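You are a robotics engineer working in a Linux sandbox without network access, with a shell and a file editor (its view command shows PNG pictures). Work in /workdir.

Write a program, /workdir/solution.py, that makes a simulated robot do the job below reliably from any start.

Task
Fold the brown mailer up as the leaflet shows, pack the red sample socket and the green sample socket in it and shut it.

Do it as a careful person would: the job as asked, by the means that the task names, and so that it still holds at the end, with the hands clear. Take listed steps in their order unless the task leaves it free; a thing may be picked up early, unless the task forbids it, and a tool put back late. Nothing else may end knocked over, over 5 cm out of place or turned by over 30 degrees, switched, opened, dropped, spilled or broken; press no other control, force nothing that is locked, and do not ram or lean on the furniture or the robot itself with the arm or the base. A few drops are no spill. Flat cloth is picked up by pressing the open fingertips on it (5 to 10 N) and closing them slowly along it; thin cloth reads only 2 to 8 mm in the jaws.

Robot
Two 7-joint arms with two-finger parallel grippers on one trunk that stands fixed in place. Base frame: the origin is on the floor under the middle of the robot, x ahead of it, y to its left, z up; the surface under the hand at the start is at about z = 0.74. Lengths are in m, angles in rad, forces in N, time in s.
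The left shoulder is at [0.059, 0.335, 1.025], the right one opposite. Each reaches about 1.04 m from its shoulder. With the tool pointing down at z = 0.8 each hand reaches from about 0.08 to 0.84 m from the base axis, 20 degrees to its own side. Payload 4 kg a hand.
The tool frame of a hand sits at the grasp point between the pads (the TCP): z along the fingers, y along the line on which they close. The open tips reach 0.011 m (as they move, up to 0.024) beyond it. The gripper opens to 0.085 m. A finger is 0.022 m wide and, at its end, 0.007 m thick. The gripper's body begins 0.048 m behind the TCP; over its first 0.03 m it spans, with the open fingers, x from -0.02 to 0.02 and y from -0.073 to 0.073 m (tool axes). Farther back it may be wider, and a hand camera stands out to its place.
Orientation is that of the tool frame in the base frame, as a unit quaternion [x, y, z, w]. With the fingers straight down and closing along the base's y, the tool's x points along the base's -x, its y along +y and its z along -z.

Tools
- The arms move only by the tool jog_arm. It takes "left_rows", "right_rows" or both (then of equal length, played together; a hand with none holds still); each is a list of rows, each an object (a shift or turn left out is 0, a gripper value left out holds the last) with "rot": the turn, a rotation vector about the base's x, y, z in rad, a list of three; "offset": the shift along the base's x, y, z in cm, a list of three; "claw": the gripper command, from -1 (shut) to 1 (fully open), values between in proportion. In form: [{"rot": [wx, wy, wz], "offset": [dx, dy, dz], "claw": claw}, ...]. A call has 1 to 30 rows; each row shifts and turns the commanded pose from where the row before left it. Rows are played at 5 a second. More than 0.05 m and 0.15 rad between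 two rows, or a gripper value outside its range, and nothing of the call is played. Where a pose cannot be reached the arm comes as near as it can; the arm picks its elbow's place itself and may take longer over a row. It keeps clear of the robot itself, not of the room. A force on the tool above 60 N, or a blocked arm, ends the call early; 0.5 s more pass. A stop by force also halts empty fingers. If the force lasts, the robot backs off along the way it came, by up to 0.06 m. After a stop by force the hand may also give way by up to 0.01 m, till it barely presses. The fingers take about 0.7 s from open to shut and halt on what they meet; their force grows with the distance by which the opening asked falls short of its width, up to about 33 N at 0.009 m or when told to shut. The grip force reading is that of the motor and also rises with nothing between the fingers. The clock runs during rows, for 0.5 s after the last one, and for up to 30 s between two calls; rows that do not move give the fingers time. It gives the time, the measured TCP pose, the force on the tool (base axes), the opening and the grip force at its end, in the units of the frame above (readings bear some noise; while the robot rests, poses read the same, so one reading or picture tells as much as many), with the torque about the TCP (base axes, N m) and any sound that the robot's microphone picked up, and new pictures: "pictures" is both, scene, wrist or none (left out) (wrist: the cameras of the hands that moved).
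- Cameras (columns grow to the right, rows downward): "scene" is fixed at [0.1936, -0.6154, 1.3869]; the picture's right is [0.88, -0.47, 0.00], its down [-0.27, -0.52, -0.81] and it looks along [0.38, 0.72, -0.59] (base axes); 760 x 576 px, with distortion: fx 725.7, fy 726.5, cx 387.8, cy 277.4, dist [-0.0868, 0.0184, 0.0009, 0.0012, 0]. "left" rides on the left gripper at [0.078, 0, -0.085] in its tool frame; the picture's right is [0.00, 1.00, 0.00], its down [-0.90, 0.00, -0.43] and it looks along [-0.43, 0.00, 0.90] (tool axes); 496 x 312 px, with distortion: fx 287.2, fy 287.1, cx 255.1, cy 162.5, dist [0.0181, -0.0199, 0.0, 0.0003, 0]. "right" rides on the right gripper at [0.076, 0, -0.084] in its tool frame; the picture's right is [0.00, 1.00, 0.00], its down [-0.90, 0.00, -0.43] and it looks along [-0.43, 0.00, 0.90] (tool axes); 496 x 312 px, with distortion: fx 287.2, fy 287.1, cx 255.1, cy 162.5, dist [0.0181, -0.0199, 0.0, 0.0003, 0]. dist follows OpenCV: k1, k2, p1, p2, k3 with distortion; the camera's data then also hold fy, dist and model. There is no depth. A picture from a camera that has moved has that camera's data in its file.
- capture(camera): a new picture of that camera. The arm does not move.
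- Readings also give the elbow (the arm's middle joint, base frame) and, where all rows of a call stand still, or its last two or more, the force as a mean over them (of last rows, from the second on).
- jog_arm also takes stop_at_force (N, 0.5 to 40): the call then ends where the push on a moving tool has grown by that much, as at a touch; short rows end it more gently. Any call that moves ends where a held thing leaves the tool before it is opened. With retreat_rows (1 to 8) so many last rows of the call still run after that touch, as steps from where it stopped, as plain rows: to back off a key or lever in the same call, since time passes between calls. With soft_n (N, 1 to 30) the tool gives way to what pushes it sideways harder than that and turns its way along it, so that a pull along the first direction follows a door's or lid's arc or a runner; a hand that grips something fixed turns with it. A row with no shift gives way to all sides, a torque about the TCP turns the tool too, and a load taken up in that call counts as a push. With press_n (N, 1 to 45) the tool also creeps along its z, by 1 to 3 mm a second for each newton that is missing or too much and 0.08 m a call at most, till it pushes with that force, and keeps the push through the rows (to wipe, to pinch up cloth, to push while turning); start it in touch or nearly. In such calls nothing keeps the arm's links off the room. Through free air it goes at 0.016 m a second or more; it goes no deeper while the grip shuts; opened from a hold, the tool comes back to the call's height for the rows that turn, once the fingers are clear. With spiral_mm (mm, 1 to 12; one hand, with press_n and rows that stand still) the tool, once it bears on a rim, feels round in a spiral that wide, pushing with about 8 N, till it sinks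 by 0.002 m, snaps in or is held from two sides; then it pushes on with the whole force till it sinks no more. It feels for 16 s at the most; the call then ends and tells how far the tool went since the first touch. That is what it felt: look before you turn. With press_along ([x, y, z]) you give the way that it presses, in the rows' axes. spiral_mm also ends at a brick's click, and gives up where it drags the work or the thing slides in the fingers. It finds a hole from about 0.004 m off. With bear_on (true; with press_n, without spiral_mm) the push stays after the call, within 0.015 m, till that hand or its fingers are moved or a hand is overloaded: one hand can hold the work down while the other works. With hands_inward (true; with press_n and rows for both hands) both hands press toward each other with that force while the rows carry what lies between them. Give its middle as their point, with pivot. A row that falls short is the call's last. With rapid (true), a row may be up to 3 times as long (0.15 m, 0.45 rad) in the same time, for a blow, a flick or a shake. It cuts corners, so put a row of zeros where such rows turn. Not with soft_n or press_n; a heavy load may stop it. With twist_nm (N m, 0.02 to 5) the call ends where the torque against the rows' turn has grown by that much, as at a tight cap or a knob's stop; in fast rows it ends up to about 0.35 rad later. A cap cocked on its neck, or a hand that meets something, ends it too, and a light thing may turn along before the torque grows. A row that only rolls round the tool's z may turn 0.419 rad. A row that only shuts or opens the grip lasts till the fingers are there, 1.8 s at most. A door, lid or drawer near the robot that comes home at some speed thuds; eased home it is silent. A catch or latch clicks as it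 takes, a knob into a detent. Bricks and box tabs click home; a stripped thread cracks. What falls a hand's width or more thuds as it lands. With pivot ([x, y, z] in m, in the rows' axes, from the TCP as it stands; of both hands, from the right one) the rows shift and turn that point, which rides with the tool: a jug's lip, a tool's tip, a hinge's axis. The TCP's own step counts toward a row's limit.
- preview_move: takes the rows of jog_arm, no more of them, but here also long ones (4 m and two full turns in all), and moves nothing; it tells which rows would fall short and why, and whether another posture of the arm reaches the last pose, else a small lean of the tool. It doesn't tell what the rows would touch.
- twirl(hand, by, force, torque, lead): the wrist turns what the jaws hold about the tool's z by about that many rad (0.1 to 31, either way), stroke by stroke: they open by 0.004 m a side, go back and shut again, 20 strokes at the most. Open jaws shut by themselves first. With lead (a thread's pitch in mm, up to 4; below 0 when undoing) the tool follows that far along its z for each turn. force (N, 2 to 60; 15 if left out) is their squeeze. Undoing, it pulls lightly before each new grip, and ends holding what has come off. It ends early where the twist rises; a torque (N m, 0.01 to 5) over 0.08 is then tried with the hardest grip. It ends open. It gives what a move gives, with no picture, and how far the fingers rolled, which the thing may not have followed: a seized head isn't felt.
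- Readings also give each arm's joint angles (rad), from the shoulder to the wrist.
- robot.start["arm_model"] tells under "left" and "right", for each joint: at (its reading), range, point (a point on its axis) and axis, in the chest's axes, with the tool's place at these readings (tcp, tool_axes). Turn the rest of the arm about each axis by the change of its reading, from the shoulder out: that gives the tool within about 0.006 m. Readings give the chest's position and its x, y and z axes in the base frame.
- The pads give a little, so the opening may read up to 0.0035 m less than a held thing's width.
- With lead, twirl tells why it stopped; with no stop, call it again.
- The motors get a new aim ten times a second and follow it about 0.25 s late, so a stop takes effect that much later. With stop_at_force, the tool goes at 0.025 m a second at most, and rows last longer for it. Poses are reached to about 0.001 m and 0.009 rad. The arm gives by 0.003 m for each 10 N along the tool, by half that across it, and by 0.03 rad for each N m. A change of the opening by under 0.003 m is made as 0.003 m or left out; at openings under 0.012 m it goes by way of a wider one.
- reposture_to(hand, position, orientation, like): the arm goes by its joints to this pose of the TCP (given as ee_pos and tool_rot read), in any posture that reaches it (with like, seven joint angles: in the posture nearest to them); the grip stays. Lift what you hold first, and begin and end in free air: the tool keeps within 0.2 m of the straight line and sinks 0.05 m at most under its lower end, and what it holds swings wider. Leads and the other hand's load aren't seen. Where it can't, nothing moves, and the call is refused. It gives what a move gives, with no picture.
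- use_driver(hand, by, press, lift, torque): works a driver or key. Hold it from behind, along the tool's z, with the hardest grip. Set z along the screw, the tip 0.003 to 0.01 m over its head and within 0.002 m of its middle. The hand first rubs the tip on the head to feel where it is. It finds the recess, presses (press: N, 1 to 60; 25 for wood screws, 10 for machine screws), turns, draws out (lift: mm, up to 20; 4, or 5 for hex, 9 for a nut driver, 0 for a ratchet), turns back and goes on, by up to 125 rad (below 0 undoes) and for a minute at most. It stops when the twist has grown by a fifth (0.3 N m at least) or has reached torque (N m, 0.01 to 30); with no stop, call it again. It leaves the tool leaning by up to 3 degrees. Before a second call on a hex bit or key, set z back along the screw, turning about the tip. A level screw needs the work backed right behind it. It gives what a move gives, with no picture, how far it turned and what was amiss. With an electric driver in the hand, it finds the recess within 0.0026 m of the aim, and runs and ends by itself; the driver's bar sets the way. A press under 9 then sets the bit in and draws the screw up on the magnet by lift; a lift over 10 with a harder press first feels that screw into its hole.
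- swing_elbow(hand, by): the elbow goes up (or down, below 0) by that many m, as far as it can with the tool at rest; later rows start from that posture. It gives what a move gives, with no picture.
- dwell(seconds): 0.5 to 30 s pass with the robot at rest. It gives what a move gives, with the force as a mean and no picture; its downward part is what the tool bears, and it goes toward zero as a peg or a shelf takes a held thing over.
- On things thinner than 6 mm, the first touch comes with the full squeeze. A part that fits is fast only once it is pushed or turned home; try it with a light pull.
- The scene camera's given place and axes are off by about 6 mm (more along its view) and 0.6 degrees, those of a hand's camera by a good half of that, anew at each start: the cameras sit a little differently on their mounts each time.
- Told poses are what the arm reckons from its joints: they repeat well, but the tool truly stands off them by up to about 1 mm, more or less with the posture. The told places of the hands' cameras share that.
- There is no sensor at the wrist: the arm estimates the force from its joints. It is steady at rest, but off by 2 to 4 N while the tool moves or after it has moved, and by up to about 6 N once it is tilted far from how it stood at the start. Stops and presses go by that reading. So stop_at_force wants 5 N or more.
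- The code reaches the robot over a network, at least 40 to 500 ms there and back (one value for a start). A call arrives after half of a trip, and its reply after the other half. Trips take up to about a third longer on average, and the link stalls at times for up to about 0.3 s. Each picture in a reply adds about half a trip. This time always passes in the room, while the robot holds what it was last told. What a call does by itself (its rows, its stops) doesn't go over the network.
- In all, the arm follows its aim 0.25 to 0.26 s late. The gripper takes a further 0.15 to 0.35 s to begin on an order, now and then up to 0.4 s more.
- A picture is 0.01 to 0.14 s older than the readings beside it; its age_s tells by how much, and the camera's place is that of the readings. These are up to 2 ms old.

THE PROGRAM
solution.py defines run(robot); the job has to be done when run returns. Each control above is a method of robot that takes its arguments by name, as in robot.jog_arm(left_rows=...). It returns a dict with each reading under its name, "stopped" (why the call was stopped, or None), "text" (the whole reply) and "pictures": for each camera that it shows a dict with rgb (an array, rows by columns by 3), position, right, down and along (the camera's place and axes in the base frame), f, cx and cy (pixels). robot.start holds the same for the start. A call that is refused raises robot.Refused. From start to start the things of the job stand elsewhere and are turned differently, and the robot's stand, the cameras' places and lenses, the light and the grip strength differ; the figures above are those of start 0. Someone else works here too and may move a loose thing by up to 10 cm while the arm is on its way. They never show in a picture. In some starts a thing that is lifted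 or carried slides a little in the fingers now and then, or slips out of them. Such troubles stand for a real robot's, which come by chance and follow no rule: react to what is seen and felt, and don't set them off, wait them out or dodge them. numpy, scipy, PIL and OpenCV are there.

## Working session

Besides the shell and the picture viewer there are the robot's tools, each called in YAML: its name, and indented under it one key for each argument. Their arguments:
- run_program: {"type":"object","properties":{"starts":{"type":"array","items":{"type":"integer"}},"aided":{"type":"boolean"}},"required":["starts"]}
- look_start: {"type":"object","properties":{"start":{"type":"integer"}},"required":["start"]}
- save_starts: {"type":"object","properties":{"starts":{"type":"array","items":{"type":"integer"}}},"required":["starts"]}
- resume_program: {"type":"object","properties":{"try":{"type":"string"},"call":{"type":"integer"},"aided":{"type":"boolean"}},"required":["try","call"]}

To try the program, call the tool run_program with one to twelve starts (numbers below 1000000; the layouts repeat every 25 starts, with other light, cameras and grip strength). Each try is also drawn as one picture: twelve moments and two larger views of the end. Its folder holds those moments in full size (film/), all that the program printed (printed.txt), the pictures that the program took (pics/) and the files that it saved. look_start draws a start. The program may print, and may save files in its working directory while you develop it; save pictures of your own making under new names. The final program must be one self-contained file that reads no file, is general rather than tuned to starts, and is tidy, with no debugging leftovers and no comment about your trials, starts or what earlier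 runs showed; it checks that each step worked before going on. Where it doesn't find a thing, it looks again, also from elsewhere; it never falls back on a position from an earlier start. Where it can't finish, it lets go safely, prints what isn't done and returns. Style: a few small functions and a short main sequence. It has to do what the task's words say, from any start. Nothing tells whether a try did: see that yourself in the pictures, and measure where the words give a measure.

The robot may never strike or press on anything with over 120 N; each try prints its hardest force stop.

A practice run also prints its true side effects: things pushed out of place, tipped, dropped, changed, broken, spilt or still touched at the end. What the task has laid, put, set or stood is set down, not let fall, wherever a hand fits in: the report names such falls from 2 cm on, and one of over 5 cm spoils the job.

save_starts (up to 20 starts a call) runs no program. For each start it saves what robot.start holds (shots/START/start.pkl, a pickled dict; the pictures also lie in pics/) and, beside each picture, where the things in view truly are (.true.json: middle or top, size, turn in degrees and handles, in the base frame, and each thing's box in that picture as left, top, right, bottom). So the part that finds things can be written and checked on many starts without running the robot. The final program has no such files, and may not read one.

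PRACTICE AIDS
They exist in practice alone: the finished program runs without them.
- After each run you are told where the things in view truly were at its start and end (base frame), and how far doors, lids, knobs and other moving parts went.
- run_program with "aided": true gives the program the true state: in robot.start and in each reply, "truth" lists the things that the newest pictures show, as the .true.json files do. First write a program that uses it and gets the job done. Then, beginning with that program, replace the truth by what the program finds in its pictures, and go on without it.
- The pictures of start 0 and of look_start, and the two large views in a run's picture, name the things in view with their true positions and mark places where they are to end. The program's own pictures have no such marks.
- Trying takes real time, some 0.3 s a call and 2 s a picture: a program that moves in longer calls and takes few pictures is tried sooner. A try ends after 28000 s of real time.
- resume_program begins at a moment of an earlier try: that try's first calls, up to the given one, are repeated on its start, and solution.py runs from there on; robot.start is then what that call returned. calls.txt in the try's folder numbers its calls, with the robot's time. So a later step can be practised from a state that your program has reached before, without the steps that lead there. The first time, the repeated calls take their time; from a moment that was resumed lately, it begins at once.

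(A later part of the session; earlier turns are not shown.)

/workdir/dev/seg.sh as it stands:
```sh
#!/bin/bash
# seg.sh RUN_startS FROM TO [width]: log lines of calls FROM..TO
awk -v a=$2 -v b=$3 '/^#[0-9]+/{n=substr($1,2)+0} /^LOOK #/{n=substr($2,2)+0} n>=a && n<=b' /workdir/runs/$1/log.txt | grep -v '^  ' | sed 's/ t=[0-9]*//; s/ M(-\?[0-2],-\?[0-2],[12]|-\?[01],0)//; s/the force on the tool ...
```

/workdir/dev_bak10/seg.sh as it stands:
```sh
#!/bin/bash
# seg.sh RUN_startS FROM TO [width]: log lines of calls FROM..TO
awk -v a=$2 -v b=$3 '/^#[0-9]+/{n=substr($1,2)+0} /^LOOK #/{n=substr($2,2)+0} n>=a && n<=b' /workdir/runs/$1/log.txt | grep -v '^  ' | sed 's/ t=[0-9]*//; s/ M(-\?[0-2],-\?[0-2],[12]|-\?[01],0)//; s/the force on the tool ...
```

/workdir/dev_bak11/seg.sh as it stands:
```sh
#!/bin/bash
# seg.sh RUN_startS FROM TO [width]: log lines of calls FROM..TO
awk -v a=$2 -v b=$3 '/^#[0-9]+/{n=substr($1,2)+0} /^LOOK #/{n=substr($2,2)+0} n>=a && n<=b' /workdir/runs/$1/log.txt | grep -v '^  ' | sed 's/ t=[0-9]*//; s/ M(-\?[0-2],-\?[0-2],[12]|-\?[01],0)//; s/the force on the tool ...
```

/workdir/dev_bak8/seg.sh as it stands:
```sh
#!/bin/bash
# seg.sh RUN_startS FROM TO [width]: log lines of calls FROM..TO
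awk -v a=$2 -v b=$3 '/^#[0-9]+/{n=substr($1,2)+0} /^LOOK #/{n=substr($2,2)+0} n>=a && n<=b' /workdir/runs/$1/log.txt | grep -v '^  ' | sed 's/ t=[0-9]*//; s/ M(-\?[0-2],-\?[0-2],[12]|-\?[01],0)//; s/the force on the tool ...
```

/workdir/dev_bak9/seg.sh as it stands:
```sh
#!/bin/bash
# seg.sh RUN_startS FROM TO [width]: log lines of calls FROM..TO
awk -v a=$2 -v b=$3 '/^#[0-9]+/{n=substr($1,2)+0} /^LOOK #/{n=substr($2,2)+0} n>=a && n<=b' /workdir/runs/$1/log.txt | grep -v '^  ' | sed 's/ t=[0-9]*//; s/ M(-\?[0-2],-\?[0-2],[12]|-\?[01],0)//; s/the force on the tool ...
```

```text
truly, at the end (base frame, m): brown mailer right wall top middle [0.415, -0.067, 0.811], turned to 89.8 degrees (shut 90.0, open 0.0); brown mailer left wall top middle [0.428, 0.113, 0.811], turned to 89.5 degrees (shut 90.0, open 0.0); brown mailer right lid wing middle [0.417, -0.058, 0.783], turned to 93.0 degrees (shut 90.0, open 0.0); brown mailer left lid wing middle [0.429, 0.103, 0.783], turned to 93.1 degrees (shut 90.0, open 0.0); brown mailer right outer wall middle [0.415, -0.071, 0.776], turned to 89.6 degrees (shut 90.0, open 0.0); brown mailer right inner wall middle [0.415, -0.063, 0.777], turned to 89.6 degrees (shut 90.0, open 0.0); brown mailer left outer wall middle [0.429, 0.116, 0.776], turned to 89.6 degrees (shut 90.0, open 0.0); brown mailer left inner wall middle [0.428, 0.109, 0.777], turned to 89.9 degrees (shut 90.0, open 0.0); brown mailer lid middle [0.422, 0.023, 0.808], turned to 91.4 degrees (shut 90.0, open 0.0); brown mailer front wall middle [0.367, 0.027, 0.776], turned to 89.3 degrees (shut 90.0, open 0.0); brown mailer tuck flap middle [0.37, 0.027, 0.775], turned to 88.2 degrees (shut 90.0, open 0.0); brown mailer back wall middle [0.475, 0.019,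 0.776], turned to 91.1 degrees (shut 90.0, open 0.0); yellow plug middle [0.394, 0.342, 0.746], turned 90.0 degrees; green plug middle [0.342, 0.342, 0.746], turned 90.0 degrees; red plug middle [0.29, 0.342, 0.746], turned 90.0 degrees; caged glass middle [0.413, -0.395, 0.794], turned 0.0 degrees
truly, parts that move: socket lid turns from 0 (shut) to 115 (open) degrees: -0 at the start, -0 to -0 on the way, -0 at the end; socket lid turns from 0 (shut) to 115 (open) degrees: -0 at the start, -0 to -0 on the way, -0 at the end; brown mailer left lid wing turns from 90 (shut) to 0 (open) degrees: 0 at the start, -0.5 to 168.7 on the way, 93.1 at the end; brown mailer lid turns from 90 (shut) to 0 (open) degrees: -0 at the start, -16.9 to 91.4 on the way, 91.4 at the end; brown mailer left back ear turns from 90 (shut) to 0 (open) degrees: 0 at the start, -28.1 to 146.5 on the way, 89.6 at the end; brown mailer tuck flap turns from 90 (shut) to 0 (open) degrees: -0 at the start, -0.1 to 114.8 on the way, 88.2 at the end; brown mailer right inner wall turns from 90 (shut) to 0 (open) degrees: 0 at the start, 0 to 109.5 on the way, 89.6 at the end; brown mailer right back ear turns from 90 (shut) to 0 (open) degrees: 0 at the start, -28.1 to 146.7 on the way, 89.5 at the end

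start 212: the program ran to its end; ended at 763 s after 327 calls; force stops 0; side effects: none; picture: runs/056_start212/film.png
truly, at the start (base frame, m): brown mailer middle [0.447, 0.081, 0.741], turned -98.0 degrees; red sample socket middle [0.568, 0.309, 0.768], turned 43.0 degrees; brown mailer inside top [0.451, 0.08, 0.743], turned -98.0 degrees; green sample socket middle [0.655, -0.175, 0.768], turned 30.0 degrees; socket lid middle [0.565, 0.312, 0.794], turned to -0.0 degrees (shut 0.0, open 115.0); brown mailer left inner wall middle [0.476, 0.282, 0.741], turned to 0.0 degrees (shut 90.0, open 0.0); brown mailer left wall top middle [0.471, 0.245, 0.741], turned to 0.0 degrees (shut 90.0, open 0.0); red plug middle [0.44, 0.392, 0.746], turned 90.0 degrees; green plug middle [0.492, 0.392, 0.746], turned 90.0 degrees; brown mailer left outer wall middle [0.465, 0.207, 0.741], turned to -0.0 degrees (shut 90.0, open 0.0); blue plug middle [0.388, 0.392, 0.746], turned 90.0 degrees; brown mailer right inner wall middle [0.417, -0.12, 0.741], turned to 0.0 degrees (shut 90.0, open 0.0); yellow plug middle [0.544, 0.392, 0.746], turned 90.0 degrees; brown mailer right wall top middle [0.423, -0.083, 0.741], turned to 0.0 degrees (shut 90.0, open 0.0); brown mailer left front ear middle [0.377, 0.206, 0.741], turned to -0.0 degrees (shut 90.0, open 0.0); brown mailer right outer wall middle [0.428, -0.046, 0.741], turned to -0.0 degrees (shut 90.0, open 0.0)
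truly, at the end (base frame, m): brown mailer right wall top middle [0.436, -0.008, 0.811], turned to 90.4 degrees (shut 90.0, open 0.0); brown mailer left wall top middle [0.465, 0.17, 0.81], turned to 92.3 degrees (shut 90.0, open 0.0); brown mailer right lid wing middle [0.439, 0.002, 0.783], turned to 94.8 degrees (shut 90.0, open 0.0); brown mailer left lid wing middle [0.465, 0.16, 0.783], turned to 93.9 degrees (shut 90.0, open 0.0); brown mailer right outer wall middle [0.435, -0.011, 0.776], turned to 89.6 degrees (shut 90.0, open 0.0); brown mailer left outer wall middle [0.465, 0.173, 0.776], turned to 89.6 degrees (shut 90.0, open 0.0); brown mailer right inner wall middle [0.436, -0.004, 0.777], turned to 89.0 degrees (shut 90.0, open 0.0); brown mailer left inner wall middle [0.464, 0.166, 0.776], turned to 87.1 degrees (shut 90.0, open 0.0); brown mailer lid middle [0.45, 0.081, 0.808], turned to 91.4 degrees (shut 90.0, open 0.0); brown mailer front wall middle [0.396, 0.09, 0.776], turned to 89.3 degrees (shut 90.0, open 0.0); brown mailer tuck flap middle [0.399, 0.089, 0.775], turned to 88.2 degrees (shut 90.0, open 0.0); brown mailer back wall middle [0.503, 0.072, 0.776], turned to 91.1 degrees (shut 90.0, open 0.0); green plug middle [0.492, 0.392, 0.746], turned 90.0 degrees; red plug middle [0.44, 0.392, 0.746], turned 90.0 degrees; yellow plug middle [0.544, 0.392, 0.746], turned 90.0 degrees; blue plug middle [0.388, 0.392, 0.746], turned 90.0 degrees
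truly, parts that move: socket lid turns from 0 (shut) to 115 (open) degrees: -0 at the start, -0 to -0 on the way, -0 at the end; brown mailer left inner wall turns from 90 (shut) to 0 (open) degrees: 0 at the start, 0 to 109.2 on the way, 87.1 at the end; brown mailer left wall top turns from 90 (shut) to 0 (open) degrees: 0 at the start, -0.1 to 95.4 on the way, 92.3 at the end; brown mailer left outer wall turns from 90 (shut) to 0 (open) degrees: -0 at the start, -0 to 90.3 on the way, 89.6 at the end; brown mailer right inner wall turns from 90 (shut) to 0 (open) degrees: 0 at the start, 0 to 109 on the way, 89 at the end; brown mailer right wall top turns from 90 (shut) to 0 (open) degrees: 0 at the start, -0.7 to 98.3 on the way, 90.4 at the end; brown mailer left front ear turns from 90 (shut) to 0 (open) degrees: -0 at the start, -29.8 to 142.8 on the way, 89.5 at the end; brown mailer right outer wall turns from 90 (shut) to 0 (open) degrees: -0 at the start, -0 to 90.4 on the way, 89.6 at the end

start 214: the program ran to its end; ended at 799 s after 346 calls; force stops 0; side effects: none; picture: runs/056_start214/film.png
truly, at the start (base frame, m): brown mailer middle [0.432, 0.062, 0.741], turned -118.0 degrees; red sample socket middle [0.755, 0.141, 0.768], turned 104.0 degrees; brown mailer inside top [0.435, 0.06, 0.743], turned -118.0 degrees; green sample socket middle [0.616, -0.241, 0.768], turned -99.0 degrees; socket lid middle [0.62, -0.241, 0.794], turned to -0.0 degrees (shut 0.0, open 115.0); caged glass middle [0.513, -0.395, 0.794], turned 0.0 degrees; brown mailer right lid wing middle [0.534, -0.116, 0.741], turned to 0.0 degrees (shut 90.0, open 0.0); brown mailer right back ear middle [0.454, -0.079, 0.741], turned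 to 0.0 degrees (shut 90.0, open 0.0); thumb nut middle [0.363, -0.375, 0.747], turned -90.0 degrees; brown mailer right inner wall middle [0.335, -0.116, 0.741], turned to 0.0 degrees (shut 90.0, open 0.0); brown mailer left front ear middle [0.409, 0.204, 0.741], turned to -0.0 degrees (shut 90.0, open 0.0); brown mailer right wall top middle [0.353, -0.084, 0.741], turned to 0.0 degrees (shut 90.0, open 0.0); brown mailer left outer wall middle [0.493, 0.175, 0.741], turned to -0.0 degrees (shut 90.0, open 0.0); brown mailer left wall top middle [0.511, 0.208, 0.741], turned to 0.0 degrees (shut 90.0, open 0.0); brown mailer front wall middle [0.354, 0.104, 0.741], turned to 0.0 degrees (shut 90.0, open 0.0); brown mailer right outer wall middle [0.371, -0.05, 0.741], turned to -0.0 degrees (shut 90.0, open 0.0)
truly, at the end (base frame, m): brown mailer middle [0.439, 0.06, 0.741], turned -95.0 degrees; brown mailer right wall top middle [0.432, -0.03, 0.81], turned to 92.3 degrees (shut 90.0, open 0.0); brown mailer left wall top middle [0.446, 0.15, 0.81], turned to 91.5 degrees (shut 90.0, open 0.0); brown mailer right lid wing middle [0.434, -0.02, 0.783], turned to 93.7 degrees (shut 90.0, open 0.0); brown mailer left lid wing middle [0.447, 0.141, 0.783], turned to 92.6 degrees (shut 90.0, open 0.0); brown mailer right outer wall middle [0.432, -0.033, 0.776], turned to 89.6 degrees (shut 90.0, open 0.0); brown mailer left outer wall middle [0.447, 0.153, 0.776], turned to 89.6 degrees (shut 90.0, open 0.0); brown mailer right inner wall middle [0.432, -0.026, 0.776], turned to 87.1 degrees (shut 90.0, open 0.0); brown mailer left inner wall middle [0.446, 0.146, 0.776], turned to 87.9 degrees (shut 90.0, open 0.0); brown mailer lid middle [0.439, 0.06, 0.808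], turned to 91.4 degrees (shut 90.0, open 0.0); brown mailer front wall middle [0.385, 0.064, 0.776], turned to 89.3 degrees (shut 90.0, open 0.0); brown mailer tuck flap middle [0.388, 0.064, 0.775], turned to 88.2 degrees (shut 90.0, open 0.0); brown mailer back wall middle [0.492, 0.056, 0.776], turned to 91.1 degrees (shut 90.0, open 0.0); green plug middle [0.442, 0.344, 0.746], turned 90.0 degrees; yellow plug middle [0.494, 0.342, 0.746], turned 90.0 degrees; red plug middle [0.39, 0.342, 0.746], turned 90.0 degrees
truly, parts that move: socket lid turns from 0 (shut) to 115 (open) degrees: -0 at the start, -0 to -0 on the way, -0 at the end; brown mailer right lid wing turns from 90 (shut) to 0 (open) degrees: 0 at the start, -1.1 to 170.7 on the way, 93.7 at the end; brown mailer right back ear turns from 90 (shut) to 0 (open) degrees: 0 at the start, -30 to 148.4 on the way, 89.5 at the end; brown mailer right inner wall turns from 90 (shut) to 0 (open) degrees: 0 at the start, 0 to 109.8 on the way, 87.1 at the end; brown mailer left front ear turns from 90 (shut) to 0 (open) degrees: -0 at the start, -27.9 to 142.2 on the way, 89.5 at the end; brown mailer right wall top turns from 90 (shut) to 0 (open) degrees: 0 at the start, -0.1 to 98.2 on the way, 92.3 at the end; brown mailer left outer wall turns from 90 (shut) to 0 (open) degrees: -0 at the start, -0 to 90.4 on the way, 89.6 at the end; brown mailer left wall top turns from 90 (shut) to 0 (open) degrees: 0 at the start, -0.6 to 93.8 on the way, 91.5 at the end

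start 215: the program ran to its end; ended at 962 s after 391 calls; force stops 0; side effects: none; picture: runs/056_start215/film.png
truly, at the start (base frame, m): brown mailer middle [0.436, 0.019, 0.741], turned -105.0 degrees; red sample socket middle [0.616, 0.261, 0.768], turned -70.0 degrees; brown mailer inside top [0.44, 0.018, 0.743], turned -105.0 degrees; green sample socket middle [0.563, -0.257, 0.768], turned 87.0 degrees; socket lid middle [0.559, -0.257, 0.794], turned to -0.0 degrees (shut 0.0, open 115.0); brown mailer right back ear middle [0.49, -0.114, 0.741], turned to 0.0 degrees (shut 90.0, open 0.0); brown mailer right lid wing middle [0.576, -0.131, 0.741], turned to 0.0 degrees (shut 90.0, open 0.0); caged glass middle [0.513, -0.395, 0.794], turned 0.0 degrees; brown mailer right inner wall middle [0.382, -0.177, 0.741], turned to 0.0 degrees (shut 90.0, open 0.0); brown mailer right wall top middle [0.392, -0.141, 0.741], turned to 0.0 degrees (shut 90.0, open 0.0); brown mailer right outer wall middle [0.402, -0.105, 0.741], turned to -0.0 degrees (shut 90.0, open 0.0); socket lid middle [0.62, 0.262, 0.794], turned to -0.0 degrees (shut 0.0, open 115.0); yellow plug middle [0.494, 0.342, 0.746], turned 90.0 degrees; green plug middle [0.442, 0.342, 0.746], turned 90.0 degrees; brown mailer left inner wall middle [0.49, 0.215, 0.741], turned to 0.0 degrees (shut 90.0, open 0.0); brown mailer back wall middle [0.522, -0.004, 0.741], turned to -0.0 degrees (shut 90.0, open 0.0)
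truly, at the end (base frame, m): brown mailer right wall top middle [0.435, -0.078, 0.81], turned to 92.1 degrees (shut 90.0, open 0.0); brown mailer left wall top middle [0.442, 0.103, 0.811], turned to 90.1 degrees (shut 90.0, open 0.0); brown mailer right lid wing middle [0.437, -0.067, 0.783], turned to 94.8 degrees (shut 90.0, open 0.0); brown mailer left lid wing middle [0.444, 0.092, 0.783], turned to 94.3 degrees (shut 90.0, open 0.0); brown mailer right outer wall middle [0.435, -0.081, 0.776], turned to 89.6 degrees (shut 90.0, open 0.0); brown mailer left outer wall middle [0.443, 0.106, 0.776], turned to 89.6 degrees (shut 90.0, open 0.0); brown mailer right inner wall middle [0.435, -0.074, 0.776], turned to 87.3 degrees (shut 90.0, open 0.0); brown mailer left inner wall middle [0.442, 0.099, 0.777], turned to 89.4 degrees (shut 90.0, open 0.0); brown mailer lid middle [0.439, 0.013, 0.808], turned to 91.4 degrees (shut 90.0, open 0.0); brown mailer front wall middle [0.384, 0.015, 0.776], turned to 89.3 degrees (shut 90.0, open 0.0); brown mailer tuck flap middle [0.387, 0.015, 0.775], turned to 88.2 degrees (shut 90.0, open 0.0); brown mailer back wall middle [0.492, 0.01, 0.776], turned to 91.1 degrees (shut 90.0, open 0.0); green plug middle [0.442, 0.342, 0.746], turned 90.0 degrees; red plug middle [0.39, 0.342, 0.746], turned 90.0 degrees; yellow plug middle [0.494, 0.342, 0.746], turned 90.0 degrees; blue plug middle [0.338, 0.342, 0.746], turned 90.0 degrees
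truly, parts that move: socket lid turns from 0 (shut) to 115 (open) degrees: -0 at the start, -0 to -0 on the way, -0 at the end; brown mailer right back ear turns from 90 (shut) to 0 (open) degrees: 0 at the start, -28.8 to 145 on the way, 89.5 at the end; brown mailer right lid wing turns from 90 (shut) to 0 (open) degrees: 0 at the start, -0.4 to 170.8 on the way, 94.8 at the end; brown mailer right inner wall turns from 90 (shut) to 0 (open) degrees: 0 at the start, 0 to 109.5 on the way, 87.3 at the end; brown mailer right wall top turns from 90 (shut) to 0 (open) degrees: 0 at the start, 0 to 99.1 on the way, 92.1 at the end; brown mailer right outer wall turns from 90 (shut) to 0 (open) degrees: -0 at the start, -0.1 to 90.4 on the way, 89.6 at the end; socket lid turns from 0 (shut) to 115 (open) degrees: -0 at the start, -0 to -0 on the way, -0 at the end; brown mailer left inner wall turns from 90 (shut) to 0 (open) degrees: 0 at the start, 0 to 103.5 on the way, 89.4 at the end

start 216: the program ran to its end; ended at 970 s after 416 calls; force stops 0; side effects: none; picture: runs/056_start216/film.png
truly, at the start (base frame, m): brown mailer middle [0.449, -0.037, 0.741], turned -94.0 degrees; red sample socket middle [0.595, 0.258, 0.768], turned 153.0 degrees; brown mailer inside top [0.453, -0.038, 0.743], turned -94.0 degrees; green sample socket middle [0.601, -0.26, 0.768], turned 128.0 degrees; socket lid middle [0.597, -0.263, 0.794], turned to -0.0 degrees (shut 0.0, open 115.0); socket lid middle [0.593, 0.255, 0.794], turned to -0.0 degrees (shut 0.0, open 115.0); brown mailer left inner wall middle [0.463, 0.165, 0.741], turned to 0.0 degrees (shut 90.0, open 0.0); brown mailer right wall top middle [0.438, -0.203, 0.741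], turned to 0.0 degrees (shut 90.0, open 0.0); brown mailer left wall top middle [0.461, 0.128, 0.741], turned to 0.0 degrees (shut 90.0, open 0.0); brown mailer right back ear middle [0.529, -0.157, 0.741], turned to 0.0 degrees (shut 90.0, open 0.0); brown mailer right inner wall middle [0.436, -0.24, 0.741], turned to 0.0 degrees (shut 90.0, open 0.0); brown mailer right outer wall middle [0.441, -0.165, 0.741], turned to -0.0 degrees (shut 90.0, open 0.0); brown mailer left outer wall middle [0.458, 0.09, 0.741], turned to -0.0 degrees (shut 90.0, open 0.0); brown mailer left back ear middle [0.544, 0.07, 0.741], turned to 0.0 degrees (shut 90.0, open 0.0); caged glass middle [0.563, -0.395, 0.794], turned 0.0 degrees; brown mailer right lid wing middle [0.617, -0.156, 0.741], turned to 0.0 degrees (shut 90.0, open 0.0)
truly, at the end (base frame, m): brown mailer right wall top middle [0.46, -0.123, 0.81], turned to 91.9 degrees (shut 90.0, open 0.0); brown mailer left wall top middle [0.459, 0.057, 0.811], turned to 85.0 degrees (shut 90.0, open 0.0); brown mailer right lid wing middle [0.461, -0.113, 0.783], turned to 94.3 degrees (shut 90.0, open 0.0); brown mailer left lid wing middle [0.461, 0.048, 0.783], turned to 92.9 degrees (shut 90.0, open 0.0); brown mailer right outer wall middle [0.46, -0.126, 0.776], turned to 89.6 degrees (shut 90.0, open 0.0); brown mailer left outer wall middle [0.459, 0.061, 0.776], turned to 89.6 degrees (shut 90.0, open 0.0); brown mailer right inner wall middle [0.46, -0.119, 0.776], turned to 87.5 degrees (shut 90.0, open 0.0); brown mailer left inner wall middle [0.46, 0.053, 0.777], turned to 94.3 degrees (shut 90.0, open 0.0); brown mailer lid middle [0.46, -0.033, 0.808], turned to 91.4 degrees (shut 90.0, open 0.0); brown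 mailer front wall middle [0.405, -0.033, 0.776], turned to 89.3 degrees (shut 90.0, open 0.0); brown mailer tuck flap middle [0.408, -0.033, 0.775], turned to 88.2 degrees (shut 90.0, open 0.0); brown mailer back wall middle [0.513, -0.033, 0.776], turned to 91.1 degrees (shut 90.0, open 0.0); caged glass middle [0.563, -0.395, 0.794], turned 0.0 degrees; red plug middle [0.44, 0.342, 0.746], turned 90.0 degrees; green plug middle [0.492, 0.342, 0.746], turned 90.0 degrees; blue plug middle [0.388, 0.342, 0.746], turned 90.0 degrees
truly, parts that move: socket lid turns from 0 (shut) to 115 (open) degrees: -0 at the start, -0 to -0 on the way, -0 at the end; socket lid turns from 0 (shut) to 115 (open) degrees: -0 at the start, -0 to -0 on the way, -0 at the end; brown mailer left inner wall turns from 90 (shut) to 0 (open) degrees: 0 at the start, 0 to 109.5 on the way, 94.3 at the end; brown mailer right wall top turns from 90 (shut) to 0 (open) degrees: 0 at the start, -0.1 to 98.2 on the way, 91.9 at the end; brown mailer left wall top turns from 90 (shut) to 0 (open) degrees: 0 at the start, -0.7 to 98.3 on the way, 85 at the end; brown mailer right back ear turns from 90 (shut) to 0 (open) degrees: 0 at the start, -30.3 to 146.2 on the way, 89.5 at the end; brown mailer right inner wall turns from 90 (shut) to 0 (open) degrees: 0 at the start, 0 to 109.2 on the way, 87.5 at the end; brown mailer right outer wall turns from 90 (shut) to 0 (open) degrees: -0 at the start, -0.1 to 90.4 on the way, 89.6 at the end

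start 217: the program ran to its end; ended at 828 s after 346 calls; force stops 0; side effects: none; picture: runs/056_start217/film.png
truly, at the start (base frame, m): brown mailer middle [0.404, -0.044, 0.741], turned -100.0 degrees; red sample socket middle [0.587, 0.258, 0.768], turned 97.0 degrees; brown mailer inside top [0.408, -0.045, 0.743], turned -100.0 degrees; green sample socket middle [0.66, -0.262, 0.768], turned 135.0 degrees; socket lid middle [0.583, 0.258, 0.794], turned to -0.0 degrees (shut 0.0, open 115.0); socket lid middle [0.657, -0.265, 0.794], turned to -0.0 degrees (shut 0.0, open 115.0); brown mailer right back ear middle [0.47, -0.171, 0.741], turned to 0.0 degrees (shut 90.0, open 0.0); brown mailer right lid wing middle [0.558, -0.18, 0.741], turned to 0.0 degrees (shut 90.0, open 0.0); caged glass middle [0.513, -0.395, 0.794], turned 0.0 degrees; brown mailer right wall top middle [0.375, -0.207, 0.741], turned to 0.0 degrees (shut 90.0, open 0.0); brown mailer left inner wall middle [0.439, 0.156, 0.741], turned to 0.0 degrees (shut 90.0, open 0.0); brown mailer right outer wall middle [0.382, -0.17, 0.741], turned to -0.0 degrees (shut 90.0, open 0.0); brown mailer right inner wall middle [0.369, -0.244, 0.741], turned to 0.0 degrees (shut 90.0, open 0.0); brown mailer left wall top middle [0.433, 0.119, 0.741], turned to 0.0 degrees (shut 90.0, open 0.0); brown mailer left back ear middle [0.509, 0.053, 0.741], turned to 0.0 degrees (shut 90.0, open 0.0); brown mailer left outer wall middle [0.426, 0.082, 0.741], turned to -0.0 degrees (shut 90.0, open 0.0)
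truly, at the end (base frame, m): brown mailer left wall top middle [0.461, 0.045, 0.81], turned to 91.9 degrees (shut 90.0, open 0.0); brown mailer right wall top middle [0.444, -0.135, 0.811], turned to 89.4 degrees (shut 90.0, open 0.0); brown mailer left lid wing middle [0.462, 0.035, 0.783], turned to 94.5 degrees (shut 90.0, open 0.0); brown mailer right lid wing middle [0.447, -0.125, 0.783], turned to 93.3 degrees (shut 90.0, open 0.0); brown mailer left outer wall middle [0.462, 0.048, 0.776], turned to 89.6 degrees (shut 90.0, open 0.0); brown mailer right outer wall middle [0.444, -0.138, 0.776], turned to 89.6 degrees (shut 90.0, open 0.0); brown mailer left inner wall middle [0.461, 0.041, 0.776], turned to 87.5 degrees (shut 90.0, open 0.0); brown mailer right inner wall middle [0.444, -0.131, 0.777], turned to 90.0 degrees (shut 90.0, open 0.0); brown mailer lid middle [0.453, -0.045, 0.808], turned to 91.4 degrees (shut 90.0, open 0.0); brown mailer front wall middle [0.398, -0.04, 0.776], turned to 89.3 degrees (shut 90.0, open 0.0); brown mailer tuck flap middle [0.401, -0.04, 0.775], turned to 88.2 degrees (shut 90.0, open 0.0); brown mailer back wall middle [0.506, -0.05, 0.776], turned to 91.1 degrees (shut 90.0, open 0.0); caged glass middle [0.513, -0.395, 0.794], turned 0.0 degrees; thumb nut middle [0.363, -0.375, 0.747], turned -90.0 degrees; green plug middle [0.442, 0.342, 0.746], turned 90.0 degrees; yellow plug middle [0.494, 0.342, 0.746], turned 90.0 degrees
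truly, parts that move: socket lid turns from 0 (shut) to 115 (open) degrees: -0 at the start, -0 to -0 on the way, -0 at the end; socket lid turns from 0 (shut) to 115 (open) degrees: -0 at the start, -0 to -0 on the way, -0 at the end; brown mailer right back ear turns from 90 (shut) to 0 (open) degrees: 0 at the start, -30.5 to 146.1 on the way, 89.5 at the end; brown mailer right lid wing turns from 90 (shut) to 0 (open) degrees: 0 at the start, -1.1 to 168.4 on the way, 93.3 at the end; brown mailer right wall top turns from 90 (shut) to 0 (open) degrees: 0 at the start, -0.1 to 98.4 on the way, 89.4 at the end; brown mailer left inner wall turns from 90 (shut) to 0 (open) degrees: 0 at the start, 0 to 108.1 on the way, 87.5 at the end; brown mailer right outer wall turns from 90 (shut) to 0 (open) degrees: -0 at the start, -0 to 90.4 on the way, 89.6 at the end; brown mailer right inner wall turns from 90 (shut) to 0 (open) degrees: 0 at the start, 0 to 110.9 on the way, 90 at the end

start 218: the program ran to its end; ended at 1026 s after 435 calls; force stops 0; side effects: none; picture: runs/056_start218/film.png
truly, at the start (base frame, m): brown mailer middle [0.303, 0.088, 0.741], turned -101.0 degrees; red sample socket middle [0.468, 0.349, 0.768], turned 77.0 degrees; brown mailer inside top [0.307, 0.087, 0.743], turned -101.0 degrees; green sample socket middle [0.575, -0.112, 0.768], turned -12.0 degrees; socket lid middle [0.464, 0.35, 0.794], turned to -0.0 degrees (shut 0.0, open 115.0); caged glass middle [0.413, -0.245, 0.794], turned 0.0 degrees; lantern leaflet middle [0.677, -0.41, 0.873], turned -90.0 degrees; socket lid middle [0.576, -0.108, 0.794], turned to -0.0 degrees (shut 0.0, open 115.0); yellow plug middle [0.394, 0.492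, 0.746], turned 90.0 degrees; brown mailer left inner wall middle [0.343, 0.287, 0.741], turned to 0.0 degrees (shut 90.0, open 0.0); green plug middle [0.342, 0.492, 0.746], turned 90.0 degrees; brown mailer left wall top middle [0.336, 0.251, 0.741], turned to 0.0 degrees (shut 90.0, open 0.0); brown mailer left back ear middle [0.411, 0.182, 0.741], turned to 0.0 degrees (shut 90.0, open 0.0); red plug middle [0.29, 0.492, 0.746], turned 90.0 degrees; brown mailer left outer wall middle [0.328, 0.213, 0.741], turned to -0.0 degrees (shut 90.0, open 0.0); brown mailer left lid wing middle [0.496, 0.159, 0.741], turned to 0.0 degrees (shut 90.0, open 0.0)
truly, at the end (base frame, m): brown mailer middle [0.421, 0.09, 0.741], turned -90.0 degrees; brown mailer right wall top middle [0.421, 0.0, 0.81], turned to 91.2 degrees (shut 90.0, open 0.0); brown mailer left wall top middle [0.421, 0.181, 0.81], turned to 91.8 degrees (shut 90.0, open 0.0); brown mailer right lid wing middle [0.423, 0.01, 0.783], turned to 93.1 degrees (shut 90.0, open 0.0); brown mailer left lid wing middle [0.423, 0.171, 0.783], turned to 92.9 degrees (shut 90.0, open 0.0); brown mailer right outer wall middle [0.421, -0.003, 0.776], turned to 89.6 degrees (shut 90.0, open 0.0); brown mailer left outer wall middle [0.421, 0.184, 0.776], turned to 89.6 degrees (shut 90.0, open 0.0); brown mailer right inner wall middle [0.421, 0.004, 0.776], turned to 88.2 degrees (shut 90.0, open 0.0); brown mailer left inner wall middle [0.421, 0.177, 0.776], turned to 87.6 degrees (shut 90.0, open 0.0); brown mailer lid middle [0.422, 0.09, 0.808], turned to 91.4 degrees (shut 90.0, open 0.0); brown mailer front wall middle [0.367, 0.09, 0.776], turned to 89.3 degrees (shut 90.0, open 0.0); brown mailer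 tuck flap middle [0.37, 0.09, 0.775], turned to 88.2 degrees (shut 90.0, open 0.0); brown mailer back wall middle [0.475, 0.09, 0.776], turned to 91.1 degrees (shut 90.0, open 0.0); caged glass middle [0.413, -0.245, 0.794], turned 0.0 degrees; thumb nut middle [0.263, -0.225, 0.747], turned -90.0 degrees; yellow plug middle [0.394, 0.492, 0.746], turned 90.0 degrees
truly, parts that move: socket lid turns from 0 (shut) to 115 (open) degrees: -0 at the start, -0 to -0 on the way, -0 at the end; socket lid turns from 0 (shut) to 115 (open) degrees: -0 at the start, -0 to -0 on the way, -0 at the end; brown mailer left inner wall turns from 90 (shut) to 0 (open) degrees: 0 at the start, -0.1 to 109.6 on the way, 87.6 at the end; brown mailer left wall top turns from 90 (shut) to 0 (open) degrees: 0 at the start, -0.1 to 94.6 on the way, 91.8 at the end; brown mailer left back ear turns from 90 (shut) to 0 (open) degrees: 0 at the start, -37 to 147.1 on the way, 89.5 at the end; brown mailer left outer wall turns from 90 (shut) to 0 (open) degrees: -0 at the start, -0.1 to 90.4 on the way, 89.6 at the end; brown mailer left lid wing turns from 90 (shut) to 0 (open) degrees: 0 at the start, -0.4 to 168.4 on the way, 92.9 at the end; brown mailer right lid wing turns from 90 (shut) to 0 (open) degrees: 0 at the start, -1.4 to 169.1 on the way, 93.1 at the end
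```

```bash
cd /workdir; for d in runs/056_*; do echo "== $d $(cat $d/printed.txt | cut -c1-200)"; grep -E "^LOOK" $d/log.txt | awk '{printf "%s%s ", $3, ($4 ~ /^[LR]$/ ? $4 : "")} END {print ""}'; grep -E "STOPPED|NOT |leant|hardest|NOTE|left the" $d/log.txt | cut -c1-190 | head -8; echo "min elbow $(grep -oE ' e[0-9]+' $d/log.txt | tr -d ' e' | sort -n | head -1)"; done
```

```text
== runs/056_start200 
flat frontR raise_backL crease_backL slide_boxR earsL earsR raiseR raiseL lockL lockR pack_socket pack_socket flapR wingL wingR shut_lidR 
NOTE reposture [-46, 52, -104, 107, 44, 71, 94] [-21, 25, -48, 96, -1, 60, -28]
NOTE reposture [-23, 13, -36, 107, -14, 56, -21] [-31, 59, -102, 96, 48, 79, 102]
min elbow 101
== runs/056_start203 
flat drag_flatR frontR raise_backL crease_backL slide_boxR earsL earsR raiseR raiseL lockL lockR pack_socket pack_socket pack_socket slide_boxR flapR wingL wingR shut_lidR 
NOTE reposture [27, 22, 54, 93, -19, 74, -149] [45, 20, -2, 79, 1, 81, 134]
NOTE reposture [7, -9, 32, 126, -17, 63, 175] [24, 30, -19, 81, -10, 65, 150]
NOTE reposture [-30, -10, -1, 128, -22, 66, 6] [24, 25, -18, 87, -13, 63, 153]
NOTE reposture [-5, -12, 20, 129, -18, 64, 175] [44, 25, 11, 87, -26, 67, -12]
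NOTE reposture [-152, 15, -131, 128, -10, 61, -9] [23, 28, -21, 84, -10, 64, -23]
NOTE reposture [-35, -11, -3, 129, -23, 66, 7] [23, 28, -20, 84, -11, 64, -22]
NOTE reposture [-61, 62, -112, 107, 42, 87, 121] [30, 8, -17, 111, -11, 45, -61]
NOTE reposture [-67, 47, -98, 106, 29, 76, 140] [12, 11, -38, 110, -5, 44, -67]
min elbow 102
== runs/056_start206 
flat frontR raise_backL crease_backL earsL earsR raiseR raiseL lockL lockR pack_socket pack_socket flapR wingL wingR shut_lidR 
NOTE reposture [-51, 24, -6, 82, 3, 74, -135] [-37, 24, 5, 84, -2, 72, -138]
NOTE reposture [-47, 54, -101, 103, 44, 73, 99] [-3, 25, -27, 91, -10, 62, -21]
min elbow 112
== runs/056_start208 
flat drag_flatR frontR raise_backL crease_backL earsL earsR raiseR raiseL lockL lockR pack_socket pack_socket flapR wingL wingR shut_lidR 
min elbow 103
== runs/056_start209 
flat frontR raise_backR crease_backR slide_boxR earsL earsR raiseR raiseL lockL lockR pack_socket pack_socket slide_boxR flapR wingL wingR shut_lidR 
NOTE reposture [-56, 41, -87, 101, 25, 68, 130] [-19, 44, -81, 93, 34, 64, 103]
NOTE reposture [-55, 53, -100, 101, 40, 76, 116] [-3, 25, -40, 94, -2, 56, -41]
NOTE reposture [-56, 36, -80, 101, 19, 65, 138] [-4, 25, -41, 94, -1, 56, -43]
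NOTE reposture [-56, 39, -83, 100, 23, 67, 134] [-9, 29, -52, 92, 8, 57, -50]
NOTE reposture [-12, 15, -10, 101, -19, 65, 1] [-22, 56, -98, 94, 51, 75, 90]
min elbow 109
== runs/056_start211 
flat frontR raise_backL crease_backL slide_boxR earsL earsR raiseR raiseL lockL lockR pack_socket pack_socket flapR wingL wingR shut_lidR 
NOTE reposture [26, -9, 10, 127, -20, 54, 150] [-10, 8, -30, 112, -19, 59, 165]
NOTE reposture [34, -10, 16, 129, -18, 52, 145] [-29, 14, -55, 110, -9, 58, 157]
NOTE reposture [-132, 10, -147, 127, -16, 53, -29] [-11, 10, -32, 111, -17, 59, -10]
NOTE reposture [-66, 36, -118, 126, 28, 56, 86] [-24, 13, -49, 110, -12, 58, 160]
NOTE reposture [-46, 49, -99, 105, 38, 69, 107] [-11, 13, -32, 107, -15, 56, -23]
NOTE reposture [-21, 14, -35, 106, -13, 59, -14] [-38, 49, -99, 106, 41, 67, 94]
min elbow 113
== runs/056_start212 
flat frontR raise_backL crease_backL earsL earsR raiseR raiseL lockL lockR pack_socket pack_socket flapR wingL wingR shut_lidR 
NOTE reposture [-46, 59, -101, 96, 44, 82, 118] [0, 17, -31, 102, -10, 52, -40]
min elbow 107
== runs/056_start214 
flat frontR raise_backR crease_backR slide_boxR earsL earsR raiseR raiseL lockL lockR pack_socket pack_socket flapR wingL wingR shut_lidR 
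NOTE reposture [-46, 60, -107, 102, 47, 81, 105] [-3, 16, -29, 103, -12, 54, -31]
min elbow 111
== runs/056_start215 
flat frontR raise_backR crease_backR slide_boxR earsL earsR raiseR raiseL lockL lockR pack_socket pack_socket pack_socket slide_boxR flapR wingL wingR shut_lidR 
NOTE reposture [-39, 57, -100, 98, 44, 78, 109] [-24, 15, -47, 108, -8, 52, -34]
NOTE reposture [-13, 19, -28, 98, -13, 63, -10] [-37, 55, -106, 107, 50, 73, 82]
min elbow 112
== runs/056_start216 
flat frontL frontL raise_backR crease_backR earsL earsR raiseR raiseL lockL lockL lockL lockR pack_socket pack_socket slide_boxL flapL wingL wingR shut_lidR 
LOOK #35 front L NOT (454,-37,-5) e(0,0,-0.1) front=-0/? [-0,0,-0]
NOTE reposture [-12, 28, -41, 89, -1, 64, -24] [-45, 55, -105, 106, 47, 73, 90]
min elbow 111
== runs/056_start217 
flat frontL raise_backR crease_backR slide_boxL earsL earsR raiseR raiseL lockL lockR pack_socket pack_socket flapL wingL wingR shut_lidR 
NOTE reposture [-29, 36, -74, 97, 19, 63, 131] [-60, 37, -102, 117, 29, 58, 100]
NOTE reposture [-14, 24, -41, 95, -4, 59, -27] [-49, 50, -102, 107, 41, 69, 99]
NOTE reposture [21, 19, 8, 96, -25, 64, -8] [-47, 27, -72, 105, 9, 57, 134]
min elbow 113
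== runs/056_start218 
flat drag_flatR frontR raise_backL crease_backL slide_boxR earsL earsR raiseR raiseL lockL lockR pack_socket pack_socket slide_boxR flapR wingL wingR shut_lidR 
NOTE reposture [42, 23, 68, 96, -22, 76, -150] [-37, 32, -58, 91, 28, 73, 155]
NOTE reposture [98, -25, 80, 120, 5, 62, 155] [31, -4, -10, 123, -18, 46, 123]
NOTE reposture [103, -23, 87, 117, 3, 62, 158] [15, -1, -22, 120, -19, 47, 129]
NOTE reposture [103, -25, 85, 118, 5, 62, 154] [-1, 0, -38, 119, -18, 47, 129]
NOTE reposture [-69, 3, -66, 118, -20, 62, 1] [-12, 12, -47, 110, -10, 51, 139]
NOTE reposture [-121, -1, -114, 118, -22, 64, 175] [4, 10, -28, 110, -16, 53, -30]
NOTE reposture [-63, 3, -60, 118, -20, 63, 176] [3, 10, -28, 110, -16, 53, -30]
NOTE reposture [-128, -2, -118, 119, -24, 65, 177] [-5, 11, -38, 110, -13, 52, -33]
min elbow 108
```

```bash
cd /workdir; grep -nE "^LOOK" runs/056_start216/log.txt | cut -c1-200; dev/seg.sh 056_start216 14 48 150
```

```text
6:LOOK #12 flat (450,-38,-4) e(1,-1,0.3) [0,0,0]
29:LOOK #35 front L NOT (454,-37,-5) e(0,0,-0.1) front=-0/? [-0,0,-0]
46:LOOK #55 front L (460,-35,-7) e(0,1,-0.0) front=85/85 [85,1,-1]
67:LOOK #77 raise_back R (460,-36,-7) e(1,0,0.5) back=42/? [86,42,8]
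81:LOOK #93 crease_back R (459,-36,-8) e(0,-0,0.5) mis0.004 back=86/? Lbe=-6/-13 [75,86,15]
103:LOOK #117 ears L (464,-38,-9) e(1,-0,0.6) Lfe=93/89 Lbe=89/85 [83,79,11]
121:LOOK #136 ears R (464,-39,-10) e(0,0,0.5) Rfe=83/84 Rbe=86/85 [83,80,11]
138:LOOK #156 raise R (465,-39,-10) e(1,-0,0.3) Router=38/38 [83,81,10]
155:LOOK #174 raise L (465,-39,-10) e(0,-1,0.3) mis0.004 Louter=40/? Linner=1/8 [83,81,10]
181:LOOK #203 lock L (464,-36,-9) e(1,0,0.6) mis0.005 Lwalltop=91/70 Linner=88/109 [86,83,6]
205:LOOK #229 lock L (461,-34,-9) e(0,-0,0.2) mis0.005 Lwalltop=91/70 Linner=88/109 [86,85,3]
229:LOOK #255 lock L (460,-31,-8) e(1,-0,0.6) [88,87,1]
252:LOOK #280 lock R (462,-34,-8) e(1,-1,0.0) mis0.004 [89,88,1]
279:LOOK #306 pack_socket red (462,-33,-8) e(1,-0,-0.2) [90,88,1]
303:LOOK #328 pack_socket green (461,-34,-8) e(0,-0,-0.2) mis0.004 [90,90,-2]
317:LOOK #343 slide_box L (461,-33,-0) e(1,-0,-0.0) [91,90,-3]
335:LOOK #364 flap L (461,-33,0) e(1,-0,0.1) flap=50/48 [91,91,-2]
351:LOOK #382 wing L (460,-33,-0) e(1,-0,-0.1) Lwing=95/93 Lwalltop=92/85 [91,91,-3]
367:LOOK #399 wing R (460,-33,0) e(0,-0,0.3) Lwalltop=93/85 Rwing=95/95 [91,91,-1]
381:LOOK #416 shut_lid R (460,-34,0) e(0,-1,0.2) lid=91/? flap=87/? Lwalltop=93/85 [90,92,91]
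#16 socket l(-10,150,251) F(1,-0,1) j-70,60,127 e138 r(-10,150,250) F(1,0,0) j-63,56,143 e142 
#17  r(18,19,129) F(-1,0,2) j-17,68,-14 e133 
#18  r(18,20,7) F(-5,5,20) j-17,54,-8 e127 
#19 down r(18,20,7) F(-8,7,32) j-17,54,-8 e126 
#20 down r(18,20,7) F(-8,8,36) j-17,54,-8 e126 
#21 front_wa l(-140,24,9) F(-0,1,1) j-43,42,87 e131 
#22 p l(-136,25,-5) F(-24,2,6) j-43,42,89 e130 
#23 p l(-103,25,41) F(-2,-1,-1) j-47,49,95 e132 M(7,1,1|-1,0) 
#24 p l(-145,25,1) F(0,1,2) j-42,40,85 e131 M(7,1,1|-1,0) 
#25 front_wa l(-71,25,56) F(-0,-0,0) j-52,41,102 e132 M(7,1,1|-1,0) 
#26 front_wa l(-0,22,35) F(0,-0,0) j-51,46,111 e127 M(7,1,1|-1,0) 
#27 wait M(7,1,1|-1,0) 
#28 front_wa l(-90,24,120) F(-1,0,0) j-59,48,105 e135 M(7,1,1|-1,0) 
#29 front_wa r(18,20,121) F(-1,-0,1) j-18,67,-14 e133 M(4,1,1|-1,0) 
#30  l(-10,151,250) F(1,1,1) j-75,62,123 e136 r(-11,150,249) F(-1,-1,0) j-16,60,-12 e144 M(4,1,1|-1,0) 
#33  l(-11,151,250) F(1,-0,-1) j-28,60,-21 e142 r(-10,150,250) F(-0,-0,-1) j-51,58,150 e142 M(4,1,1|-1,0) 
LOOK #35 front L NOT (454,-37,-5) e(0,0,-0.1) front=-0/? [-0,0,-0]
#37  r(19,20,129) F(-0,1,0) j-12,69,-12 e133 
#38  r(18,20,7) F(-2,4,18) j-12,55,-6 e127 
#39 down r(18,20,7) F(-5,7,33) j-13,55,-5 e127 
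#41 front_wa l(-139,24,9) F(-0,-0,3) j-48,45,86 e130 
#42 p l(-129,24,-0) F(-23,4,19) j-48,46,88 e129 M(5,0,1|0,0) 
#43 p l(-111,27,40) F(-19,6,8) j-52,53,95 e130 M(11,2,1|-2,0) front=34 
#44 p l(-143,24,1) F(0,1,1) j-47,43,84 e130 M(11,2,1|-2,0) front=12 
#45 front_wa l(-71,24,55) F(-3,-0,1) j-57,45,102 e130 M(11,2,1|-2,0) front=77 
#46 front_wa l(-6,22,37) F(-12,2,10) j-56,50,110 e126 M(11,2,1|-2,0) front=145 Lfe=-20 Rfe=-20 
#47 wait M(11,2,1|-2,0) front=147 Lfe=-28 Rfe=-28 
#48 front_wa l(-89,24,120) F(1,-0,-0) j-64,51,103 e134 M(11,2,1|-2,0) front=85 Lfe=-12 Rfe=-12 
```

```bash
cd /workdir; for s in 203 215; do echo == $s; grep -E "^(LOOK.*(pack|slide|lock R)|SIGHT|  find)|dle_sock.*stopped|socket .*stopped" runs/056_start$s/log.txt | cut -c1-150; done
```

```text
== 203
  find red 0 (578,405) e(-3.1,-1.7)
  find green 0 (475,-90) e(4.0,4.3)
  find red 0 (573,395) e(4.9,8.9)
  find green 0 (474,-97) e(-1.5,-1.0)
  find red 0 (572,396) e(5.3,8.0)
  find green 0 (475,-93) e(1.9,1.9)
LOOK #109 slide_box R (358,155,-12) e(0,-1,0.3) [87,81,11]
LOOK #246 lock R (363,154,-12) e(1,-1,-0.2) [90,89,0]
  find red 2 (576,405) e(-0.5,-0.2)
  find green 0 (473,-96) e(-1.5,-0.1)
  find red 0 (576,405) e(-0.5,-0.2)
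  find red 0 (576,405) e(-0.5,-0.2)
SIGHT #255 red z199 (578,405) e(-2.0,-0.4,179)
SIGHT #257 red z125 (578,406) e(-2.5,-0.8,179)
SIGHT #259 red z72 (578,406) e(-2.9,-1.2,179)
#260 dle_sock t=674 l(158,292,55) F(1,-1,2) j-28,39,149 e133 M(-1,1,1|0,0) stopped in row 2 (left hand): the force on the tool changed by as much as w
SIGHT still True 0.01 (578,406) e(-2.9,-1.2,179)
SIGHT #263 red z200 (577,406) e(-1.9,-0.8,179)
SIGHT #265 red z125 (576,407) e(-1.0,-1.9,-1)
SIGHT #267 red z71 (576,407) e(-0.8,-2.4,-1)
SIGHT still True 0.04 (576,407) e(-0.8,-2.4,-1)
#274 socket t=698 l(-5,214,30) F(0,-1,0) j-4,28,57 e138 o53.1 M(-1,1,1|0,0) stopped in row 26 (left hand): the force on the tool changed by as much as
LOOK #282 pack_socket red (363,154,-12) e(1,-1,-0.3) [90,91,-3]
  find red 0 (405,362) e(-2.3,-0.1)
  find red 0 (405,362) e(-2.3,-0.1)
  find red 0 (405,362) e(-2.3,-0.1)
SIGHT #287 red z199 (405,362) e(-2.6,0.0,180)
SIGHT #289 red z126 (405,363) e(-2.9,-0.4,180)
SIGHT #291 red z72 (406,363) e(-3.4,-0.6,-180)
SIGHT still True 0.01 (406,363) e(-3.4,-0.6,-180)
#299 socket t=741 l(0,36,28) F(-1,0,1) j-26,18,107 e138 o50.0 M(-1,0,1|0,0) stopped in row 9 (left hand): the force on the tool changed by as much as 
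LOOK #307 pack_socket red (363,155,-12) e(1,-1,-0.4) [90,91,-3]
  find red 0 (369,192) e(-1.5,-2.5)
  find green 0 (475,-96) e(0.4,-0.6)
  find green 0 (475,-96) e(0.4,-0.6)
SIGHT #309 green z200 (474,-97) e(-1.1,-1.2,1)
SIGHT #311 green z125 (472,-97) e(-3.1,0.1,-180)
SIGHT #313 green z71 (395,-163) e(-7.6,0.6,-1)
SIGHT #315 green z125 (399,-161) e(-2.8,-0.3,-180)
SIGHT #317 green z71 (398,-161) e(-3.6,-0.2,180)
SIGHT still True 0.05 (398,-161) e(-3.6,-0.2,180)
#325 socket t=789 r(-0,36,29) F(1,-1,-0) j-18,47,84 e131 o50.0 M(-1,1,1|0,0) stopped in row 9 (right hand): the force on the tool changed by as much a
LOOK #333 pack_socket green (362,154,-12) e(0,-1,-0.3) [91,91,-3]
  find green 0 (351,117) e(-2.2,2.7)
LOOK #350 slide_box R (421,96,-0) e(1,-0,-0.1) [91,91,-3]
== 215
  find red 2 (621,264) e(-1.3,1.0)
  find green 0 (556,-256) e(0.3,-0.2)
  find red 2 (621,264) e(-0.7,0.6)
  find green 0 (556,-257) e(0.6,0.6)
  find red 2 (621,264) e(-0.7,1.2)
  find green 0 (556,-257) e(0.3,0.3)
LOOK #91 slide_box R (435,17,-6) e(-1,1,-0.2) [86,82,13]
LOOK #222 lock R (443,14,-7) e(-1,0,-0.1) [90,88,1]
  find red 2 (620,264) e(-2.0,1.6)
  find green 0 (556,-257) e(1.0,0.2)
  find red 0 (620,264) e(-2.0,1.6)
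  find red 0 (620,264) e(-2.0,1.6)
SIGHT #228 red z199 (621,264) e(-0.7,1.2,-0)
SIGHT #230 red z125 (622,264) e(0.4,0.6,1)
SIGHT #232 red z77 (623,265) e(1.1,1.2,0)
#233 dle_sock t=606 l(148,270,76) F(1,-2,4) j-43,55,116 e130 M(1,0,1|0,0) stopped in row 2 (left hand): the force on the tool changed by as much as wa
SIGHT still True 0.00 (623,265) e(1.1,1.2,0)
SIGHT #236 red z199 (621,264) e(-0.5,1.3,-0)
SIGHT #238 red z125 (620,265) e(-1.2,2.4,0)
SIGHT #240 red z72 (620,266) e(-0.8,2.9,-0)
SIGHT still True 0.10 (620,266) e(-0.8,2.9,-0)
#247 socket t=631 l(-5,214,34) F(1,3,1) j-23,46,25 e134 o53.2 M(1,0,1|-1,0) stopped in row 26 (left hand): the force on the tool changed by as much as
LOOK #255 pack_socket red (444,14,-7) e(0,0,0.6) [90,88,0]
  find red 0 (465,224) e(-1.0,0.4)
  find red 0 (465,224) e(-1.0,0.4)
  find red 0 (465,224) e(-1.0,0.4)
SIGHT #257 red z199 (465,224) e(-1.0,0.6,-0)
SIGHT #259 red z125 (466,225) e(0.1,0.7,-0)
SIGHT #261 red z72 (467,225) e(0.9,0.9,-0)
SIGHT still True 0.02 (467,225) e(0.9,0.9,-0)
#269 socket t=670 l(-0,36,29) F(-0,1,1) j-39,41,104 e132 o50.0 M(-0,-0,2|-1,0) stopped in row 9 (left hand): the force on the tool changed by as much 
LOOK #277 pack_socket red (444,16,-8) e(-0,0,0.0) mis0.006 [90,90,-2]
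  find red 0 (446,52) e(-1.2,1.7)
  find green 2 (556,-257) e(0.5,-0.0)
  find green 0 (556,-257) e(0.5,-0.0)
SIGHT #283 green z199 (557,-256) e(-0.9,-0.3,179)
SIGHT #285 green z125 (558,-257) e(-1.3,-0.1,180)
SIGHT #287 green z72 (558,-256) e(-1.7,-0.4,180)
SIGHT still True 0.00 (558,-256) e(-1.7,-0.4,180)
#295 socket t=718 r(-1,36,29) F(1,-0,-1) j-30,41,92 e133 o50.0 M(0,-0,1|-0,0) stopped in row 9 (right hand): the force on the tool changed by as much 
LOOK #303 pack_socket green (444,16,-8) e(-0,1,-0.1) mis0.004 [90,90,-3]
  find green 0 (436,-20) e(0.3,1.4)
LOOK #317 slide_box R (442,15,-0) e(-1,0,-0.2) mis0.008 [91,91,-3]
```

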